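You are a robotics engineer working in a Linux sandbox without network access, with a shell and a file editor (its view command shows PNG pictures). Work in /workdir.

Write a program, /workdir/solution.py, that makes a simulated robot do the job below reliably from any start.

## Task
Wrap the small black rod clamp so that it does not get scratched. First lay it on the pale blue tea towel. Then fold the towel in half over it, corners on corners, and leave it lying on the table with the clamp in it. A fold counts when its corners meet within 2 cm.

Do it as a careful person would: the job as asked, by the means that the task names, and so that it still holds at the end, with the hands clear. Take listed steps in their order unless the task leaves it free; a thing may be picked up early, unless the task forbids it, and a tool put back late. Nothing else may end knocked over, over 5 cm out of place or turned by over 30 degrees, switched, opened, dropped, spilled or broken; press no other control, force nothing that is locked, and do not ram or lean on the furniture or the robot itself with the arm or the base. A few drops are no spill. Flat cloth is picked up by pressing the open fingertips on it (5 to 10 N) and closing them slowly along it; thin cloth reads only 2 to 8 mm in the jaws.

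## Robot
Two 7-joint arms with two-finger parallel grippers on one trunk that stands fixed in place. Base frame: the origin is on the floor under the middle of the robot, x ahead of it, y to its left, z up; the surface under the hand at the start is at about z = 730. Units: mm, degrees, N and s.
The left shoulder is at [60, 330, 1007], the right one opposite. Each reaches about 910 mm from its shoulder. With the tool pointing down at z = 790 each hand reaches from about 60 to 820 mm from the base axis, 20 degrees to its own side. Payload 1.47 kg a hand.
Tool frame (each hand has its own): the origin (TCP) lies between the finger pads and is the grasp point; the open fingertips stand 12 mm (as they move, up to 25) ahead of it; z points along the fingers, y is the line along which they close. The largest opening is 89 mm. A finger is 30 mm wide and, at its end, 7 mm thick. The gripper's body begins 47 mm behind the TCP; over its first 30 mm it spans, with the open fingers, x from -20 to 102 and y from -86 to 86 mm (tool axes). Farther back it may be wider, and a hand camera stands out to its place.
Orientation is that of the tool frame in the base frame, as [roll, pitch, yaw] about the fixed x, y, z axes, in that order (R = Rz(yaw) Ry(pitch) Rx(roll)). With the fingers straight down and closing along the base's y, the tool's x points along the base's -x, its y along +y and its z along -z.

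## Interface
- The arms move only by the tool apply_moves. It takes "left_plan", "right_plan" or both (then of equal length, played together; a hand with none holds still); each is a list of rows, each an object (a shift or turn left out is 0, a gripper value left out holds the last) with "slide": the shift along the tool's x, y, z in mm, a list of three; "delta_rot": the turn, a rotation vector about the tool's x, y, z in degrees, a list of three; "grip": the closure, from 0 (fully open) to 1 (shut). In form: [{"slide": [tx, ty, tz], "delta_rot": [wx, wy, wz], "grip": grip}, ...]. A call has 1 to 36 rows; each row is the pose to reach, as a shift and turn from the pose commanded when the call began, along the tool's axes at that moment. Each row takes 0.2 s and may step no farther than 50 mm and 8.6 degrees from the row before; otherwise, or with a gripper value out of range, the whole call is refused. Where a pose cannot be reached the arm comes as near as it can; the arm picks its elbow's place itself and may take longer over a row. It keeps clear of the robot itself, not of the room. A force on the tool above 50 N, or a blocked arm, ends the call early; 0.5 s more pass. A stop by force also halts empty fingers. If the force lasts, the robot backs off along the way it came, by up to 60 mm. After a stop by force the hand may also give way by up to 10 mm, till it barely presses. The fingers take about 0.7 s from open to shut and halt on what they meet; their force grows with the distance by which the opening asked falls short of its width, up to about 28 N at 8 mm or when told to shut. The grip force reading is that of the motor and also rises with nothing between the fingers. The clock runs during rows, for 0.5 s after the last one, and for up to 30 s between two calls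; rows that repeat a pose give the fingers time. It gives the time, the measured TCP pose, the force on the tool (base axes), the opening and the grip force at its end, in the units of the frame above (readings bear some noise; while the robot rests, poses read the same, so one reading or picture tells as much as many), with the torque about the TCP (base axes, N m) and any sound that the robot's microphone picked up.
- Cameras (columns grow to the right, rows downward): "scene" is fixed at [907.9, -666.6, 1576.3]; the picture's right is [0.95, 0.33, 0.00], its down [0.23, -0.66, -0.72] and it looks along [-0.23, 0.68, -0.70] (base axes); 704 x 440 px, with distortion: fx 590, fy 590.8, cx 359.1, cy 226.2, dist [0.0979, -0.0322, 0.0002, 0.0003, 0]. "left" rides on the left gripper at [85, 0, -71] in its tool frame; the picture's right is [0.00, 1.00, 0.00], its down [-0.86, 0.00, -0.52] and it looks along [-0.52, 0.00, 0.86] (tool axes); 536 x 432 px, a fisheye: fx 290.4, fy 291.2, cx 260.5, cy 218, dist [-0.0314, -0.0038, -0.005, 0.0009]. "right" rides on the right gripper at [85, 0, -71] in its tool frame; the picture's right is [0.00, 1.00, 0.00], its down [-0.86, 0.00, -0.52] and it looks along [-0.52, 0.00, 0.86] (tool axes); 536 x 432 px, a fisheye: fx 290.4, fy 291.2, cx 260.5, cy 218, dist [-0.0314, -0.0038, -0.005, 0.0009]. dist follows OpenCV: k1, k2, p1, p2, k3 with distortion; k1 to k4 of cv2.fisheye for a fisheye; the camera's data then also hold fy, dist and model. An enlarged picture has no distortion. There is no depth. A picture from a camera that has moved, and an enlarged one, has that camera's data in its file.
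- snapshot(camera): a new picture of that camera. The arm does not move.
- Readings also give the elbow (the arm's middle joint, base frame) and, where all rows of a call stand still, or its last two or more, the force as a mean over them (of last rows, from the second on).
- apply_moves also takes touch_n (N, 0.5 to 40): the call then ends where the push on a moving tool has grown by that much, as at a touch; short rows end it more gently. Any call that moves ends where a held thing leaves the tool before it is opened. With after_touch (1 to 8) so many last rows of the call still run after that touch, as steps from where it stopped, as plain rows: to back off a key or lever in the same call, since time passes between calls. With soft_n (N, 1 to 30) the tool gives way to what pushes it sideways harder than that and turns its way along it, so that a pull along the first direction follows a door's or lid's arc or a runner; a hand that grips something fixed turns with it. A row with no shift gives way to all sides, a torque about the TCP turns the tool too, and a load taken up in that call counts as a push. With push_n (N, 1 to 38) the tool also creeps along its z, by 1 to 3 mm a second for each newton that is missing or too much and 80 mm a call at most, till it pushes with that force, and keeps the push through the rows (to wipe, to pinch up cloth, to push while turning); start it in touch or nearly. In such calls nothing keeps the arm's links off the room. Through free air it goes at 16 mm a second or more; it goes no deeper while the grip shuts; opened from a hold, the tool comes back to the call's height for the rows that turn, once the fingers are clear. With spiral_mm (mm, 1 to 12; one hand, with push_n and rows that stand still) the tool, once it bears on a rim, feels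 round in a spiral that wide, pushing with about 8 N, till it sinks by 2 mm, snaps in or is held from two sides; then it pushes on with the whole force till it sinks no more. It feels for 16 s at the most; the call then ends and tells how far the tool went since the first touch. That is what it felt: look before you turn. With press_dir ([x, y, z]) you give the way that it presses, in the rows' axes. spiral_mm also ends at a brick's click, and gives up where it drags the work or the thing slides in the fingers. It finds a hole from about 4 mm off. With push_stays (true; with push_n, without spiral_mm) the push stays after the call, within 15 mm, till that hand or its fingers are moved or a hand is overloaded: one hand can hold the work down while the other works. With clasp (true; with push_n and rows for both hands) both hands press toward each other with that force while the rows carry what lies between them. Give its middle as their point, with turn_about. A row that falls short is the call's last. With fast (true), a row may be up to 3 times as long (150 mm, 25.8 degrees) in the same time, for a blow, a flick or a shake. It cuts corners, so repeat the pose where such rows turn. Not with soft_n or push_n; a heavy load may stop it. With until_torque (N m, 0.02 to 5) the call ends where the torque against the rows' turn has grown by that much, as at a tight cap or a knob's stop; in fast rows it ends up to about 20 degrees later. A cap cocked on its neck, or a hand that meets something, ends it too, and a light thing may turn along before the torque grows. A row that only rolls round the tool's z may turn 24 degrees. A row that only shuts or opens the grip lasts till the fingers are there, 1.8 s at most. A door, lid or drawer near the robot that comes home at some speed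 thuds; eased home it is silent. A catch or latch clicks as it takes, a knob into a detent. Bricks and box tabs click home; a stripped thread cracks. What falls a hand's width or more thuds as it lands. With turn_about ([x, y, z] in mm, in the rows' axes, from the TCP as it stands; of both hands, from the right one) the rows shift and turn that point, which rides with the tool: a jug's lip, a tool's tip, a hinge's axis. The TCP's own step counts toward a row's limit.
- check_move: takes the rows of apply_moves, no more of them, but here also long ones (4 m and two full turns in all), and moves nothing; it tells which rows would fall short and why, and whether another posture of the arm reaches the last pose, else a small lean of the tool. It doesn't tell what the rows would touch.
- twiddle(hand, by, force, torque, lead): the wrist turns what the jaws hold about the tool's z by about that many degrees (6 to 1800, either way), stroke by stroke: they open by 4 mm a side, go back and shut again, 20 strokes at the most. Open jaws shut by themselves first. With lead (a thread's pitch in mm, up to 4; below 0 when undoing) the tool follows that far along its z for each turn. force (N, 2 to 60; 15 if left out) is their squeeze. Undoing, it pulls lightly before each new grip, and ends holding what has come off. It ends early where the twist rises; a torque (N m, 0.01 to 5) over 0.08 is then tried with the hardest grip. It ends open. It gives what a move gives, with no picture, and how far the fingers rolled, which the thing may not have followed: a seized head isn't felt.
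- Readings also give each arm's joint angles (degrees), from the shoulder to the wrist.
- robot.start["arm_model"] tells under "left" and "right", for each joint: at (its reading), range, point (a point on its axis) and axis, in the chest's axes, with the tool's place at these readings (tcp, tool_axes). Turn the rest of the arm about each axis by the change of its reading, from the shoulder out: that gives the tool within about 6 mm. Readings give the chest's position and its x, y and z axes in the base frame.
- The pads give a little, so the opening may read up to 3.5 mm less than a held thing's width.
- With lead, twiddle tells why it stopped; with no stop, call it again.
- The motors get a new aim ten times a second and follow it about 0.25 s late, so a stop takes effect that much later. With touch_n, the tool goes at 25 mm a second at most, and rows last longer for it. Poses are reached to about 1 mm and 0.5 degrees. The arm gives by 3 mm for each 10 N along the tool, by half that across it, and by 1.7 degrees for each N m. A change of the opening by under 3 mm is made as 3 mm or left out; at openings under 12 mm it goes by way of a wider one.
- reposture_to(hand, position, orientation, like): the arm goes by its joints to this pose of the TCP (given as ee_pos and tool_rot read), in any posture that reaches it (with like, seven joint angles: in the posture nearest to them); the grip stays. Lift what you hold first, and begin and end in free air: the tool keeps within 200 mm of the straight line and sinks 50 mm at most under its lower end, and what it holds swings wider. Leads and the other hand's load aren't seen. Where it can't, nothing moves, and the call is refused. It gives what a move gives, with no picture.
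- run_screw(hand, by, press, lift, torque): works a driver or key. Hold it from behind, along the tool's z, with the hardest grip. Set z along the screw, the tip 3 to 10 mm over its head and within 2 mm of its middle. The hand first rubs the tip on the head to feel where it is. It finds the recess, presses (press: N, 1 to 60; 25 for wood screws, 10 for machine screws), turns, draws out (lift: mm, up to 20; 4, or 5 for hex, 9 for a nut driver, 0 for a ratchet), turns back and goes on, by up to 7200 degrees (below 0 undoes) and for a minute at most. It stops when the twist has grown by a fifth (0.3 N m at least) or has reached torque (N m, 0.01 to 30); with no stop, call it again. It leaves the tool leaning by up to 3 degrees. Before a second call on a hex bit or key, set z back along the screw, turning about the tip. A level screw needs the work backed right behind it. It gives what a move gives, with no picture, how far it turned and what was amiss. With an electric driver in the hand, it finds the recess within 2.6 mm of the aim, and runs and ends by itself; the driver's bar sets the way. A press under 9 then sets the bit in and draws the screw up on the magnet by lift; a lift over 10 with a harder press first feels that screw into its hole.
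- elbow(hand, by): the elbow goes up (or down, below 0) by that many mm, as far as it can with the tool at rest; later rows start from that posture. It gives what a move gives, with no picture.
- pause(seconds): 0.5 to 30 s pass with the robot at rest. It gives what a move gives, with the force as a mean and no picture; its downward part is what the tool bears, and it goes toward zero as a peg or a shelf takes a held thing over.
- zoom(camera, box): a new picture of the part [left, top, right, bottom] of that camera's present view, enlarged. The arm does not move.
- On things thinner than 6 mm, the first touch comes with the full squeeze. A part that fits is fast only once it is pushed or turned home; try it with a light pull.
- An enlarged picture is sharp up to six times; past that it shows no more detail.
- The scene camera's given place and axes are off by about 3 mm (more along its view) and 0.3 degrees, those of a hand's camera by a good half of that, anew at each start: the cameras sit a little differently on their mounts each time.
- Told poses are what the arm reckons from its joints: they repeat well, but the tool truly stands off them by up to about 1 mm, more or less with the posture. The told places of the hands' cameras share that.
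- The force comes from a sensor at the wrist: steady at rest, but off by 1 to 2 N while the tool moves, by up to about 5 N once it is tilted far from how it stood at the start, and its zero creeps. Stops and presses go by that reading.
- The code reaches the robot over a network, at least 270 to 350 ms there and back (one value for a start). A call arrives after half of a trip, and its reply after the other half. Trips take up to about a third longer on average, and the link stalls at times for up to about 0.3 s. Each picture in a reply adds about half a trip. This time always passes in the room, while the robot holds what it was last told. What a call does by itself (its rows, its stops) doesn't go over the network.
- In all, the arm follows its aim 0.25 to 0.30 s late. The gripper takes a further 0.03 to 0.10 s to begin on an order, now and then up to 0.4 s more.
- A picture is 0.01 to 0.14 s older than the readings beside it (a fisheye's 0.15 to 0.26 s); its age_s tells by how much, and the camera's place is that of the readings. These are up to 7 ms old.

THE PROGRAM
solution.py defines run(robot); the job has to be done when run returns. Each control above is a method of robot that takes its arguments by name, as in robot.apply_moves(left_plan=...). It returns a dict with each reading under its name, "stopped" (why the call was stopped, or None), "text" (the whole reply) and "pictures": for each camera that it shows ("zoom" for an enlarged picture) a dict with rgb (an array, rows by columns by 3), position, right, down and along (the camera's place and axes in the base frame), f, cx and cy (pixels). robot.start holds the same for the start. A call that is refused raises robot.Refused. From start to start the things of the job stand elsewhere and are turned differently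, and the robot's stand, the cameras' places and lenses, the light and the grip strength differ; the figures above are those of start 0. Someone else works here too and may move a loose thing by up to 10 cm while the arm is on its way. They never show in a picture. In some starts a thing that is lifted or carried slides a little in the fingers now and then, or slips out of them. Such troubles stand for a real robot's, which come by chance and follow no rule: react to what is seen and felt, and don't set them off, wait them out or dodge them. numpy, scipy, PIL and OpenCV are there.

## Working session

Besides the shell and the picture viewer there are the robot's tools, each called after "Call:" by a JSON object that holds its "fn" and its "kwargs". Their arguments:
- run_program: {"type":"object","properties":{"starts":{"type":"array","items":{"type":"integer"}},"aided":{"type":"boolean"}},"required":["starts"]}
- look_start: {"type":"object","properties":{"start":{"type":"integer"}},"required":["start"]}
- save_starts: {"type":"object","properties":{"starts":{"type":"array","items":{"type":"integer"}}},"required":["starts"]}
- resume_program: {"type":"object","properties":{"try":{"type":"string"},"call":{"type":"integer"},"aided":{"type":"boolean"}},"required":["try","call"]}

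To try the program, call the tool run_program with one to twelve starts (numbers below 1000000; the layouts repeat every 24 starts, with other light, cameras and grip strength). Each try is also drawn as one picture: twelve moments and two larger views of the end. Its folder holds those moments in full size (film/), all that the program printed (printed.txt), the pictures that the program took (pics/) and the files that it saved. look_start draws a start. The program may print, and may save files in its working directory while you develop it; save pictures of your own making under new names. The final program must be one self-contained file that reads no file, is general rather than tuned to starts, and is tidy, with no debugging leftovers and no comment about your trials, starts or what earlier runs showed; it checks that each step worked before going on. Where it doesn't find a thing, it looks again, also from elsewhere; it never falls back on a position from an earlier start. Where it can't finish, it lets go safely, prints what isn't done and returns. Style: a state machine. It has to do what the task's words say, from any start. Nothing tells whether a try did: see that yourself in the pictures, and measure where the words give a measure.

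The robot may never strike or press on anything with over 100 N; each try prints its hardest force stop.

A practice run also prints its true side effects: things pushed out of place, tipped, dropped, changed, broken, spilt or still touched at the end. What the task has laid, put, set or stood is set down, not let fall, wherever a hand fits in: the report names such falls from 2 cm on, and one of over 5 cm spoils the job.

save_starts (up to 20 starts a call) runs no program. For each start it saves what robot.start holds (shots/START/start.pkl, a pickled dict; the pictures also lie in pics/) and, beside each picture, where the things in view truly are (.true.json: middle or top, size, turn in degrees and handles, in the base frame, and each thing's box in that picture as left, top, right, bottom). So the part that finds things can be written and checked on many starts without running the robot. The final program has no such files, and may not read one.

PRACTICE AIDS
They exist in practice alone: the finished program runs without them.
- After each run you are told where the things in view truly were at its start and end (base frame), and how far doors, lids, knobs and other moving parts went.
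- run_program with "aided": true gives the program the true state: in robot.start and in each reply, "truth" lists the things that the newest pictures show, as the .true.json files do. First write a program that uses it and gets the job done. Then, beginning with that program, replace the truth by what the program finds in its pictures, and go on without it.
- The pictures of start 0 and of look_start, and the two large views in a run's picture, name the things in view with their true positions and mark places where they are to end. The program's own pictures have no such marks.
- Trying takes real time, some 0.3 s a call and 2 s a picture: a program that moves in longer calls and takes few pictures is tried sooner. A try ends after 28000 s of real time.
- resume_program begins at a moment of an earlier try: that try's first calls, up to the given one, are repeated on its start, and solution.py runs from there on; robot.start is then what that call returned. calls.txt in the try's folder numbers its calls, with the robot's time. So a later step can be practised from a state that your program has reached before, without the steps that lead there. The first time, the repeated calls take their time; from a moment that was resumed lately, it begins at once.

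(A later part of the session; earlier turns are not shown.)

```bash
cd /workdir/dev && wc -l s*.py && cat s1_head.py && cat s2_see.py
```

```text
  122 s1_head.py
  291 s2_see.py
  115 s3_move.py
  455 s4_job.py
   12 show.py
  995 total
"""Wrap the rod clamp in the tea towel.

The left hand lays the clamp on the far half of the towel. Both hands then pinch the near
corners, carry them over the clamp onto the far corners and stroke them flat. All places come
from the two hand cameras. Units are mm, degrees and N, in the base frame.
"""
from collections import Counter, namedtuple
from functools import partial
from itertools import islice, product

import cv2
import numpy as np
from scipy import ndimage, optimize, sparse
from scipy.sparse.csgraph import dijkstra
from scipy.spatial.transform import Rotation

LEFT, RIGHT = HANDS = ("left", "right")
SIDE = {LEFT: 1, RIGHT: -1}
UP = np.array([0.0, 0.0, 1.0])

TABLE_Z = 730.0
CLOTH_Z = TABLE_Z + 1
TRAVEL_Z = TABLE_Z + 310                    # fingertips clear of all that stands on the table
CLAMP_SIZE = np.array([50.0, 24.0, 24.0])
FULL_OPENING = 89.0
FINGERTIP = np.array([0.0, 0.0, 24.0])      # ends of the nearly shut fingers, tool frame
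MAX_STRETCH = 638.0                         # shoulder to wrist, a little short of a straight arm


# ---------------------------------------------------------------- geometry

def wrap(angle):
    return (angle + 180) % 360 - 180


def unit(vector):
    return vector / np.linalg.norm(vector)


def heading(angle):
    return np.array([np.cos(np.radians(angle)), np.sin(np.radians(angle)), 0.0])


def angle_of(vector):
    return np.degrees(np.arctan2(vector[1], vector[0]))


def at_height(point, z):
    return np.array([point[0], point[1], z], float)


def flat_distance(a, b):
    return np.hypot(a[0] - b[0], a[1] - b[1])


def tool_rotation(yaw, pitch=0.0, roll=0.0):
    """Fingers down, the camera's side toward `yaw`; `pitch` leans the fingers that way."""
    return Rotation.from_euler("ZYX", [yaw, -pitch, 180 + roll], degrees=True)


def shoulder(hand):
    return np.array([60.0, 330.0 * SIDE[hand], 1007.0])


def home(hand):
    return np.array([400.0, 330.0 * SIDE[hand], TRAVEL_Z + 15])


def near_bearing(hand, point, yaw):
    """The same yaw, within half a turn of the arm's own direction, as the wrist needs it."""
    bearing = angle_of(point - shoulder(hand))
    return bearing + wrap(yaw - bearing)


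def stretch(hand, tip, rotation):
    """How far the arm has to reach from its shoulder to its wrist for this fingertip pose."""
    axis = rotation.apply(UP)
    wrist = tip - (247 + FINGERTIP[2]) * axis - shoulder(hand)
    along = wrist @ axis
    return np.hypot(along, np.linalg.norm(wrist - along * axis) - 76)


def within_reach(hand, tip, angles):
    """This point, drawn in level toward the shoulder as far as the arm needs it."""
    inward = 10 * unit(at_height(shoulder(hand) - tip, 0))
    for _ in range(40):
        if stretch(hand, tip, tool_rotation(*angles)) < MAX_STRETCH:
            break
        tip = tip + inward
    return tip


class Grid:
    """A lattice of points in the xy plane; rows run along x and columns along y."""

    def __init__(self, centre, half, step):
        self.step = step
        self.origin = np.array(centre[:2], float) - half
        self.shape = tuple((2 * np.broadcast_to(half, 2) / step).astype(int) + 1)
        self.xy = self.place(np.stack(np.indices(self.shape), -1))

    def place(self, cell):
        return self.origin + np.asarray(cell) * self.step

    def cell(self, point):
        return (np.asarray(point)[..., :2] - self.origin) / self.step

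    def at(self, z):
        return np.dstack([self.xy, np.full(self.shape, z)])

    def read(self, layer, points):
        cells = np.moveaxis(self.cell(points), -1, 0)
        return ndimage.map_coordinates(layer, cells, float, order=1, mode="nearest")

    def fill(self, points):
        """The mask of the convex hull of these points."""
        hull = cv2.convexHull(np.round(self.cell(points)[:, ::-1]).astype(np.int32))
        return cv2.fillConvexPoly(np.zeros(self.shape, np.uint8), hull, 1) > 0


WORKSPACE = Grid([650, 150], np.array([500, 700]), 2.5)


# ---------------------------------------------------------------- seeing

Clamp = namedtuple("Clamp", "centre yaw score")


def gradient(image, blur):
    smooth = cv2.GaussianBlur(image, (0, 0), blur)
    return cv2.Sobel(smooth, -1, 0, 1) / 8, cv2.Sobel(smooth, -1, 1, 0) / 8


class View:
    """A hand camera's picture, in log brightness, read by points of the base frame."""

    def __init__(self, picture, tcp, rotation, opening):
        self.picture, self.tcp, self.opening = picture, tcp, opening
        self.tool_axes = rotation.as_matrix()
        self.eye = np.array(picture["position"], float)
        self.axes = np.array([picture["right"], picture["down"], picture["along"]], float)
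        self.image = np.log(picture["rgb"].astype(np.float32) + 8)
        self.plan, self.seen = self.sample(WORKSPACE.at(CLOTH_Z))
        along_x, along_y = gradient(self.plan, 1.2)
        edges = np.sqrt((along_x ** 2 + along_y ** 2).mean(-1))
        grain = np.percentile(edges[self.seen], 25) if self.seen.any() else 0.0
        self.edges = edges / max(0.018, 5 * grain)      # above 1 where the plan shows an edge

    def sample(self, points):
        """The colours at a 2-D array of points, and which of those the camera really sees."""
        picture = self.picture
        x, y, z = np.moveaxis((points - self.eye) @ self.axes.T, -1, 0)
        radius = np.hypot(x, y) + 1e-9
        angle = np.arctan2(radius, z)
        scale = angle * np.polyval([*picture["dist"][::-1], 1], angle ** 2) / radius
        column = (x * scale * picture["f"] + picture["cx"]).astype(np.float32)
        row = (y * scale * picture["fy"] + picture["cy"]).astype(np.float32)
        height, width = self.image.shape[:2]
        seen = (angle < 1) & (column > 2) & (column < width - 3) & (row > 2) & (row < height - 3)
        colours = cv2.remap(self.image, column, row, cv2.INTER_LINEAR,
                            borderMode=cv2.BORDER_REPLICATE)
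        return colours, seen & ~self.behind_fingers(points)

    def behind_fingers(self, points):
        eye = (self.eye - self.tcp) @ self.tool_axes
        ray = (points - self.eye) @ self.tool_axes
        pad = self.opening / 2
        hidden = np.zeros(points.shape[:-1], bool)
        for plane in (18, 0, -18):
            share = (plane - eye[0]) / np.minimum(ray[..., 0], -1e-6)
            y, z = np.abs(eye[1] + share * ray[..., 1]), eye[2] + share * ray[..., 2]
            finger = (z < 27) & (y > pad - 4) & (y < pad + 18)
            hidden |= (share < 1) & (finger | ((z < -8) & (y < pad + 52)))
        return hidden

    def grey(self, grid, z=CLOTH_Z):
        colours, seen = self.sample(grid.at(z))
        return colours.mean(-1), seen

    def shadow(self, points):
        """Where the lines of sight through these points meet the table."""
        share = (CLOTH_Z - self.eye[2]) / np.minimum(points[..., 2:] - self.eye[2], -1)
        return self.eye + (points - self.eye) * share


def smooth_patches(views):
    """The large patches without an edge that the views agree on, the largest first."""
    edges = np.ma.masked_array([v.edges for v in views], [~v.seen for v in views])
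    labels, _ = ndimage.label(np.ma.median(edges, axis=0).filled(9) < 1)
    areas = np.bincount(labels.ravel())[1:] * WORKSPACE.step ** 2
    return [labels == k + 1 for k in np.argsort(-areas) if areas[k] > 120 ** 2]


def pale_rectangles(views):
    """The rough corners, counterclockwise, of each pale rectangle; the bluest comes first."""
    found = []
    for patch in smooth_patches(views):
        patch = ndimage.binary_dilation(ndimage.binary_fill_holes(patch), iterations=2)
        box = cv2.minAreaRect(WORKSPACE.xy[patch].astype(np.float32))
        fullness = patch.sum() * WORKSPACE.step ** 2 / (box[1][0] * box[1][1])
        if fullness < 0.7 or max(box[1]) > 480:
            continue
        depth = ndimage.distance_transform_edt(patch) - ndimage.distance_transform_edt(~patch)
        inner, outer = np.abs(depth - 6) < 3, np.abs(depth + 6) < 3
        steps = [np.median(v.plan[inner & v.seen], 0) - np.median(v.plan[outer & v.seen], 0)
                 for v in views if min(v.seen[inner].mean(), v.seen[outer].mean()) > 0.4]
        red, green, blue = np.median(steps, 0) if steps else (0, 0, 0)
        if 0.06 < green < 0.8:
            corners = sorted(cv2.boxPoints(box), key=lambda corner: angle_of(corner - box[0]))
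            found.append((fullness * (green + 2 * (blue - red)),
                          np.array([at_height(corner, CLOTH_Z) for corner in corners])))
    return [corners for _, corners in sorted(found, key=lambda entry: -entry[0])]


def find_corner(views, guess, inward, reach):
    """The cloth's corner within `reach` of `guess`, its diagonal along `inward`; or None."""
    grid = Grid(guess, reach + 40, 1.0)
    slopes, count = np.zeros((2, *grid.shape), np.float32), np.zeros(grid.shape, np.float32)
    for view in views:
        grey, seen = view.grey(grid)
        if seen.any():
            dark = ndimage.binary_opening(grey < np.median(grey[seen]) - 0.6, iterations=3)
            seen &= ~ndimage.binary_dilation(dark, iterations=6)
        slopes += np.array(gradient(grey, 1.3)) * seen
        count += seen
    slopes /= np.maximum(count, 1)
    rays = []
    for side in (1, -1):
        answers = []
        for turn in range(-20, 21, 4):
            edge = angle_of(inward) + side * 45 + turn
            rise = np.tensordot(heading(edge - side * 90)[:2], slopes, 1).astype(np.float32)
            ray = np.zeros((73, 73), np.float32)
            np.add.at(ray, tuple(np.round(36 + np.outer(heading(edge)[:2], range(3, 35)))
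                                 .astype(int)), 1 / 32)
            answers.append(cv2.filter2D(np.tanh(rise / 0.08), -1, ray))
        rays.append(np.max(answers, 0))
    score = (rays[0] + rays[1]) * (np.linalg.norm(grid.xy - guess[:2], axis=-1) < reach)
    cell = np.unravel_index(score.argmax(), grid.shape)
    if min(rays[0][cell], rays[1][cell]) < 0.15:
        return None
    return at_height(grid.place(cell), CLOTH_Z)


def find_top_corner(view, guess, outward):
    """Where the upper of two layers ends: the outermost point of its plain face; or None."""
    grid = Grid(guess - 25 * outward, 65, 1.0)
    grey, seen = view.grey(grid)
    slope = np.hypot(*gradient(grey, 1.0))
    middle = np.linalg.norm(grid.xy - (guess - 60 * outward)[:2], axis=-1) < 18
    plain = seen & (slope < 2.6 * np.median(slope[middle]))
    labels, _ = ndimage.label(ndimage.binary_opening(plain, iterations=2))
    face = grid.xy[labels == np.bincount(labels[middle], minlength=2)[1:].argmax() + 1]
    if len(face) == 0:
        return None
    return at_height(face[np.argmax(face @ outward[:2])], CLOTH_Z) + 5 * outward


def clamp_outline(view, centre, yaw):
    """The outline that a clamp at this place would have on the table, as this view sees it."""
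    signs = np.array(list(product((-0.5, 0.5), repeat=3)))
    box = Rotation.from_euler("z", yaw, degrees=True).apply(signs * CLAMP_SIZE)
    flat = view.shadow(box + at_height(centre, TABLE_Z + CLAMP_SIZE[2] / 2))[:, :2]
    return flat[cv2.convexHull(flat.astype(np.float32), returnPoints=False).ravel()]


def clamp_contrast(view, grid, grey, pose, gap):
    """How well the clamp's outline at `pose` (x, y, yaw) runs between dark and light."""
    start = clamp_outline(view, pose, pose[2])
    side = np.roll(start, -1, 0) - start
    length = np.linalg.norm(side, axis=1) + 1e-9
    outward = (side[:, ::-1] * [1, -1] / length[:, None])[:, None]
    rim = start[:, None] + side[:, None] * np.linspace(0.1, 0.9, 7)[:, None]
    step = grid.read(grey, rim + gap * outward) - grid.read(grey, rim - gap * outward)
    return np.tanh(step / 0.7).mean(1) @ length / length.sum()


def fit_clamp(view, guess):
    """The clamp's best pose near `guess` in one view; None if the place is not in full sight."""
    grid = Grid(view.shadow(at_height(guess, TABLE_Z + 12)), 70, 1.0)
    grey, seen = view.grey(grid)
    if not grid.read(seen, [guess])[0]:
        return None

    def polish(pose, gap):
        blurred = cv2.GaussianBlur(grey, (0, 0), gap / 2)
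        simplex = pose + np.vstack([np.zeros(3), np.diag([gap, gap, 3 * gap])])
        return optimize.minimize(
            lambda p: -clamp_contrast(view, grid, blurred, p, gap), pose, method="Nelder-Mead",
            options=dict(initial_simplex=simplex, xatol=0.3, fatol=0.003, maxfev=80))

    starts = [np.array([*guess[:2], yaw]) for yaw in range(0, 180, 45)]
    rough = min((polish(start, 4) for start in starts), key=lambda result: result.fun)
    fine = polish(rough.x, 2)
    body = grid.fill(clamp_outline(view, fine.x, fine.x[2]))
    if not body.any() or seen[body].mean() < 0.8:
        return None
    black = np.ptp(np.median(view.sample(grid.at(CLOTH_Z))[0][body], 0)) < 0.45
    return Clamp(at_height(fine.x, TABLE_Z + CLAMP_SIZE[2] / 2), fine.x[2], -fine.fun * black)


def dark_spots(view):
    """The places of spots of about the clamp's size that are much darker than all around."""
    grey = view.plan.mean(-1)
    ground = cv2.morphologyEx(grey, cv2.MORPH_CLOSE, np.ones((31, 31), np.uint8))
    dark = ndimage.binary_fill_holes((ground - grey > 0.6) & view.seen)
    labels, count = ndimage.label(ndimage.binary_opening(dark, np.ones((7, 7))))
    spots = []
    for k in range(1, count + 1):
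        points = WORKSPACE.xy[labels == k]
        if 600 < len(points) * WORKSPACE.step ** 2 < 4500:
            spot = at_height(points.mean(0), CLOTH_Z)
            spots.append(spot + (view.eye - spot) * 12 / (view.eye[2] - CLOTH_Z))
    return spots


def find_clamp(views, table):
    """The black block on the table that fits best, by the views from nearest above; or None."""
    best, tried = None, []
    for spot in (spot for view in views for spot in dark_spots(view)):
        if not WORKSPACE.read(table, [spot])[0] or any(flat_distance(spot, t) < 15 for t in tried):
            continue
        tried.append(spot)
        nearest = sorted(views, key=lambda view: flat_distance(view.eye, spot))
        fits = list(islice(filter(None, (fit_clamp(view, spot) for view in nearest)), 3))
        if fits:
            top = max(fits, key=lambda fit: fit.score)
            score = np.median([f.score * (flat_distance(f.centre, top.centre) < 15) for f in fits])
            if score > (best.score if best else 0.5):
                best = top._replace(score=score)
    return best


def find_table(views):
    """How far each place lies inside the table's edge (0 off the table, with some to spare)."""
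    top = WORKSPACE.fill(WORKSPACE.xy[smooth_patches(views)[0]])
    top = ndimage.binary_dilation(top, iterations=6)
    return ndimage.distance_transform_edt(top, WORKSPACE.step)


class Obstacles:
    """The room over the table through which no view saw bare table or cloth."""

    STEP = 10.0
    HEIGHTS = np.arange(TABLE_Z + 10, TABLE_Z + 300, STEP)

    def __init__(self, views, table, clamp):
        self.grid = Grid(WORKSPACE.xy.mean((0, 1)), np.array([490, 690]), self.STEP)
        voxels = np.stack([self.grid.at(z) for z in self.HEIGHTS], 2)
        free, seen = np.zeros((2, *voxels.shape[:3]), bool)
        for view in views:
            spots = view.shadow(voxels)
            visible = WORKSPACE.read(view.seen, spots) > 0.5
            visible &= voxels[..., 2] < view.eye[2] - 60
            free |= visible & (WORKSPACE.read(self.bare_ground(view, clamp), spots) > 0.5)
            seen |= visible
        self.inland = WORKSPACE.read(table, self.grid.xy)
        feet = (self.inland > 35) & (seen & ~free)[..., :4].all(-1)
        feet = ndimage.binary_opening(feet, np.ones((3, 3)))
        solid = ~free & (ndimage.distance_transform_edt(~feet) * self.STEP < 45)[..., None]
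        solid &= np.minimum.accumulate(ndimage.binary_dilation(solid, np.ones((5, 5, 1))), 2)
        self.room = np.full(solid.shape, 1000.0)
        if solid.any():
            self.room = (ndimage.distance_transform_edt(~solid) - 0.5) * self.STEP

    @staticmethod
    def bare_ground(view, clamp):
        bare = np.zeros(WORKSPACE.shape, bool)
        for patch in smooth_patches([view]):
            if np.ptp(np.median(view.plan[patch], 0)) < 0.45:
                bare |= patch
        outline = WORKSPACE.fill(clamp_outline(view, clamp.centre, clamp.yaw))
        bare |= ndimage.binary_dilation(outline, iterations=5)
        return ndimage.binary_closing(bare, iterations=4)

    def gap(self, points):
        """The distance from each point to the nearest obstacle."""
        level = (points[..., 2] - self.HEIGHTS[0]) / self.STEP
        cells = [*np.moveaxis(self.grid.cell(points), -1, 0), level]
        return ndimage.map_coordinates(self.room, cells, order=1, mode="nearest")

    def hand_gap(self, tips, rotations, opening):
        """The least clearance of a hand, taken as a set of balls, over a series of poses."""
        pad = opening / 2
        balls = np.array([[0, 0, 12, 26], [92, 0, -78, 20], [55, 0, -100, 14], [-52, 0, -130, 28],
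                          [0, 0, -120, 45], [0, 0, -175, 52], [0, 0, -240, 70]]
                         + [[0, side * y, z, radius] for side in (1, -1) for y, z, radius in
                            ((pad + 2, 8, 17), (pad + 10, -25, 19), (pad + 24, -58, 19),
                             (32, -72, 28))])
        centres = np.array([tip + rotation.apply(balls[:, :3] - FINGERTIP)
                            for tip, rotation in zip(tips, rotations)])
        return (self.gap(centres) - balls[:, 3]).min()

    def route(self, start, goal):
        """A level way for the fingertips that keeps off obstacles and the table's edge."""
        room = np.minimum(self.gap(self.grid.at(start[2])), self.inland + 20)
        costs = (1 + 40 * np.clip(1 - room / 100, 0, 1) ** 4).ravel()
        index = np.arange(costs.size).reshape(self.grid.shape)
        first = np.tile(index[1:-1, 1:-1].ravel(), 4)
        moves = np.repeat([[1, 0], [0, 1], [1, 1], [1, -1]], len(first) // 4, axis=0)
        second = first + moves @ [self.grid.shape[1], 1]
        weights = np.linalg.norm(moves, axis=1) * (costs[first] + costs[second])
        graph = sparse.csr_matrix((weights, (first, second)), (costs.size, costs.size))
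        node, end = (index[tuple(np.round(self.grid.cell(p)).astype(int))] for p in (start, goal))
        _, toward_end = dijkstra(graph, False, end, return_predecessors=True)
        way = [start]
        while toward_end[node] >= 0:
            node = toward_end[node]
            way.append(at_height(self.grid.xy.reshape(-1, 2)[node], start[2]))
        way = np.array(way + [at_height(goal, start[2])])
        way[1:-1] = ndimage.uniform_filter1d(way, 5, axis=0, mode="nearest")[1:-1]
        return way
```

```bash
cd /workdir/dev && cat s3_move.py && cat build.py && cat hook.py
```

```text
# ---------------------------------------------------------------- moving

class Blocked(Exception):
    """A move ended before its goal."""


class Slipped(Blocked):
    """A move ended because a hand lost what it held."""


class Hands:
    """Both arms. Poses are those of the fingertips, with angles as in tool_rotation."""

    def __init__(self, robot):
        self.robot, self.reading = robot, robot.start
        self.camera_error = {hand: np.zeros(3) for hand in HANDS}       # tool frame

    def rotation(self, hand):
        return Rotation.from_euler("xyz", self.reading[hand + "_tool_rot"], degrees=True)

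    def tcp(self, hand):
        return np.array(self.reading[hand + "_ee_pos"], float)

    def tip(self, hand):
        return self.tcp(hand) + self.rotation(hand).apply(FINGERTIP)

    def angles(self, hand):
        yaw, pitch, roll = self.rotation(hand).as_euler("ZYX", degrees=True)
        return np.array([near_bearing(hand, self.tip(hand), yaw), -pitch, wrap(roll - 180)])

    def opening(self, hand):
        return self.reading[hand + "_grip_width"]

    def squeeze(self, hand):
        return self.reading[hand + "_gripper_force"]

    def look(self, hand):
        picture = dict(self.robot.snapshot(camera=hand)["pictures"][hand])
        rotation = self.rotation(hand)
        picture["position"] = picture["position"] - rotation.apply(self.camera_error[hand])
        return View(picture, self.tcp(hand), rotation, self.opening(hand))

    def row(self, hand, tip, rotation, opening):
        to_tool = self.rotation(hand).inv()
        row = {"slide": to_tool.apply(tip - rotation.apply(FINGERTIP) - self.tcp(hand)).tolist(),
               "delta_rot": (to_tool * rotation).as_rotvec(degrees=True).tolist()}
        if opening is not None:
            row["grip"] = float(np.clip(1 - opening / FULL_OPENING, 0, 1))
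        return row

    def play(self, ways, **options):
        """Run each hand through its (tip, rotation, opening) rows; True if a touch ended it."""
        for first in range(0, len(next(iter(ways.values()))), 36):
            plans = {hand + "_plan": [self.row(hand, *pose) for pose in way[first:first + 36]]
                     for hand, way in ways.items()}
            self.reading = self.robot.apply_moves(**plans, **options)
            stopped = self.reading["stopped"]
            if stopped and "left the tool" in stopped:
                raise Slipped(stopped)
            if stopped and "touch_n" in options:
                return True
            if stopped:
                raise Blocked(stopped)
        if not options and any(np.linalg.norm(self.tip(h) - ways[h][-1][0]) > 15 for h in ways):
            raise Blocked("a pose was out of reach")
        return False

    def move(self, goals, step=40.0, opening=None, arc=0.0, turn_share=1.0, **options):
        """Take hands to their (tip, angles), straight or in an arc, turning in the first share."""
        starts, changes, count = {}, {}, 1
        for hand, (tip, (yaw, pitch, roll)) in goals.items():
            starts[hand] = np.r_[self.tip(hand), self.angles(hand)]
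            changes[hand] = np.r_[tip, near_bearing(hand, tip, yaw), pitch, roll] - starts[hand]
            count = max(count, np.linalg.norm(changes[hand][:3]) / step,
                        np.linalg.norm(changes[hand][3:]) / turn_share / 6.5)
        shares = np.linspace(0, 1, int(np.ceil(count)) + 1)[1:]
        ways = {hand: [(start[:3] + changes[hand][:3] * s + UP * arc * np.sin(np.pi * s),
                        tool_rotation(*start[3:] + changes[hand][3:] * min(1, s / turn_share)),
                        opening) for s in shares] for hand, start in starts.items()}
        return self.play(ways, **options)

    def shift(self, shifts, **options):
        return self.move({hand: (self.tip(hand) + shift, self.angles(hand))
                          for hand, shift in shifts.items()}, **options)

    def raise_to(self, z, hands=HANDS, **options):
        goals = {}
        for hand in hands:
            tip, angles = self.tip(hand), self.angles(hand)
            goals[hand] = (within_reach(hand, at_height(tip, max(z, tip[2])), angles), angles)
        self.move(goals, **options)

    def grip(self, openings):
        self.play({hand: [(self.tip(hand), self.rotation(hand), opening)]
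                   for hand, opening in openings.items()})

    def press(self, hand, force, steps, **options):
        """Push down with `force` through (shift, opening) steps."""
        tip, rotation = self.tip(hand), self.rotation(hand)
        self.play({hand: [(tip + shift, rotation, opening) for shift, opening in steps]},
                  push_n=force, press_dir=rotation.inv().apply(-UP).tolist(), **options)

    def reposture(self):
        """Bring both arms home by their joints, where the wrists can turn both ways."""
        for hand in HANDS:
            self.reading = self.robot.reposture_to(
                hand=hand, position=(home(hand) + FINGERTIP).tolist(), orientation=[180, 0, 0],
                like=[-40, 10, 45, 125, -10, 70, 0])

    def go_home(self):
        self.raise_to(TRAVEL_Z)
        self.move({hand: (home(hand), (0, 0, 0)) for hand in HANDS}, opening=FULL_OPENING)
        self.reposture()

import sys,re
src=''.join(open('/workdir/dev/'+f).read() for f in ['s1_head.py','s2_see.py','s3_move.py','s4_job.py'])
if 'final' not in sys.argv:
    job=src[src.index('class Job'):]
    states=sorted(set(re.findall(r'"([a-z_]+)"',job))&set(re.findall(r'    def ([a-z_]+)\(self\)',job)))
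    import glob,pickle,os
    ids={tuple(round(float(x),1) for x in pickle.load(open(d+'/start.pkl','rb'))['pictures']['scene']['position']):int(os.path.basename(d)) for d in glob.glob('/workdir/shots/*')}
    src+='\nIDS=%r\n'%ids+open('/workdir/dev/var.py').read()
    src+='\nSTATES=%r\n'%states+open('/workdir/dev/hook.py').read()
    for f in sys.argv[1:]: src+=open('/workdir/dev/'+f).read()
open('/workdir/solution.py','w').write(src)
compile(src,'solution.py','exec')

# ======== development hooks ========
import pickle, builtins, traceback
np.set_printoptions(precision=1, suppress=True, linewidth=220)
def log(*a):
    with open('log.txt','a') as f: builtins.print(*a,file=f)
def ints(a): return str(np.round(a).astype(int).tolist()).replace(' ','')
DEV={'state':'','views':[],'truth':None,'n':0}
def true_thing(name):
    T=DEV['truth'] or []
    t=[t for t in T if t['name']==name]
    return t[0] if t else None
def true_corners(robot):
    o=robot.snapshot(camera='scene'); DEV['truth']=o.get('truth')
    t=true_thing('tea towel')
    return None if t is None else np.array(t['own_corners'])
_look=Hands.look
def look(self,hand):
    o={}; snap=self.robot.snapshot
    class R:
        def snapshot(s,camera):
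            o.update(snap(camera=camera)); return o
    real=self.robot; self.robot=R()
    try: v=_look(self,hand)
    finally: self.robot=real
    DEV['views'].append(dict(state=DEV['state'],hand=hand,picture=v.picture,tcp=v.tcp,R=v.tool_axes,opening=v.opening,truth=o.get('truth')))
    return v
Hands.look=look
_play=Hands.play
def play(self,ways,**kw):
    try: return _play(self,ways,**kw)
    finally:
        o=self.reading; log('  play',len(next(iter(ways.values()))),{k:v for k,v in kw.items() if k!='press_dir'},'t',o['t'],o['stopped'])
        for h in ways: log('      ',h,self.tip(h),ints(self.angles(h)),'err',round(float(np.linalg.norm(self.tip(h)-ways[h][-1][0])),1),'F',o[h+'_force'],'w',o[h+'_grip_width'],o[h+'_gripper_force'],ints(o[h+'_joint angles']),'st',round(stretch(h,self.tip(h),self.rotation(h))))
Hands.play=play
def report(job,name):
    robot=job.hands.robot
    if 'truth' not in robot.start or robot.start['truth'] is None: return
    if name not in ('aim','pinch','fold','align','release','smooth','adjust'): return
    K=true_corners(robot); t=job.towel
    if K is None: return
    B=np.stack([t.ahead,t.left,UP]); f=lambda *M:'|'.join(ints(B@m)[1:-1] for m in M)
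    log('TRUE',name,K.tolist(),true_thing('rod clamp'))
    if name=='aim': print('aim',f(t.near[LEFT]-K[1],t.near[RIGHT]-K[2],t.far[LEFT]-K[0],t.far[RIGHT]-K[3]),end=' ')
    elif name=='pinch': print('w',[job.hands.opening(h) for h in HANDS],end=' ')
    else:
        if name in('fold','align'): print(name,f(K[0]-job.far_corners[LEFT],K[3]-job.far_corners[RIGHT]),end=' ')
        else: print(name,f(K[1]-K[0],K[2]-K[3]),end=' ')
        if name=='align': print('held',f(job.hands.tip(RIGHT)-K[3],K[2]-job.hands.tip(RIGHT)),'T',round(job.hands.reading['right_force'][1]),end=' ')
def wrap_state(name):
    fn=getattr(Job,name)
    def w(self):
        DEV['state']=name; log('STATE',name)
        nxt=fn(self)
        if name=='reach' and self.grasp is not None: log('  grasp',self.grasp.hand,self.grasp.tip,self.grasp.angles,self.grasp.width,self.grasp.yaws[-1])
        if name in('survey','reach','check_clamp','look_for_clamp'): log('  clamp',self.clamp)
        report(self,name); return nxt
    setattr(Job,name,w)
for _n in STATES: wrap_state(_n)
def run(robot):
    k=IDS.get(tuple(round(float(x),1) for x in robot.start["pictures"]["scene"]["position"]))
    if VAR.get(k): print(VAR[k]); exec(VAR[k],globals())
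    try: Job(robot).work()
    except Exception: print(traceback.format_exc()[-600:])
    pickle.dump(DEV['views'],open('views.pkl','wb'))
```

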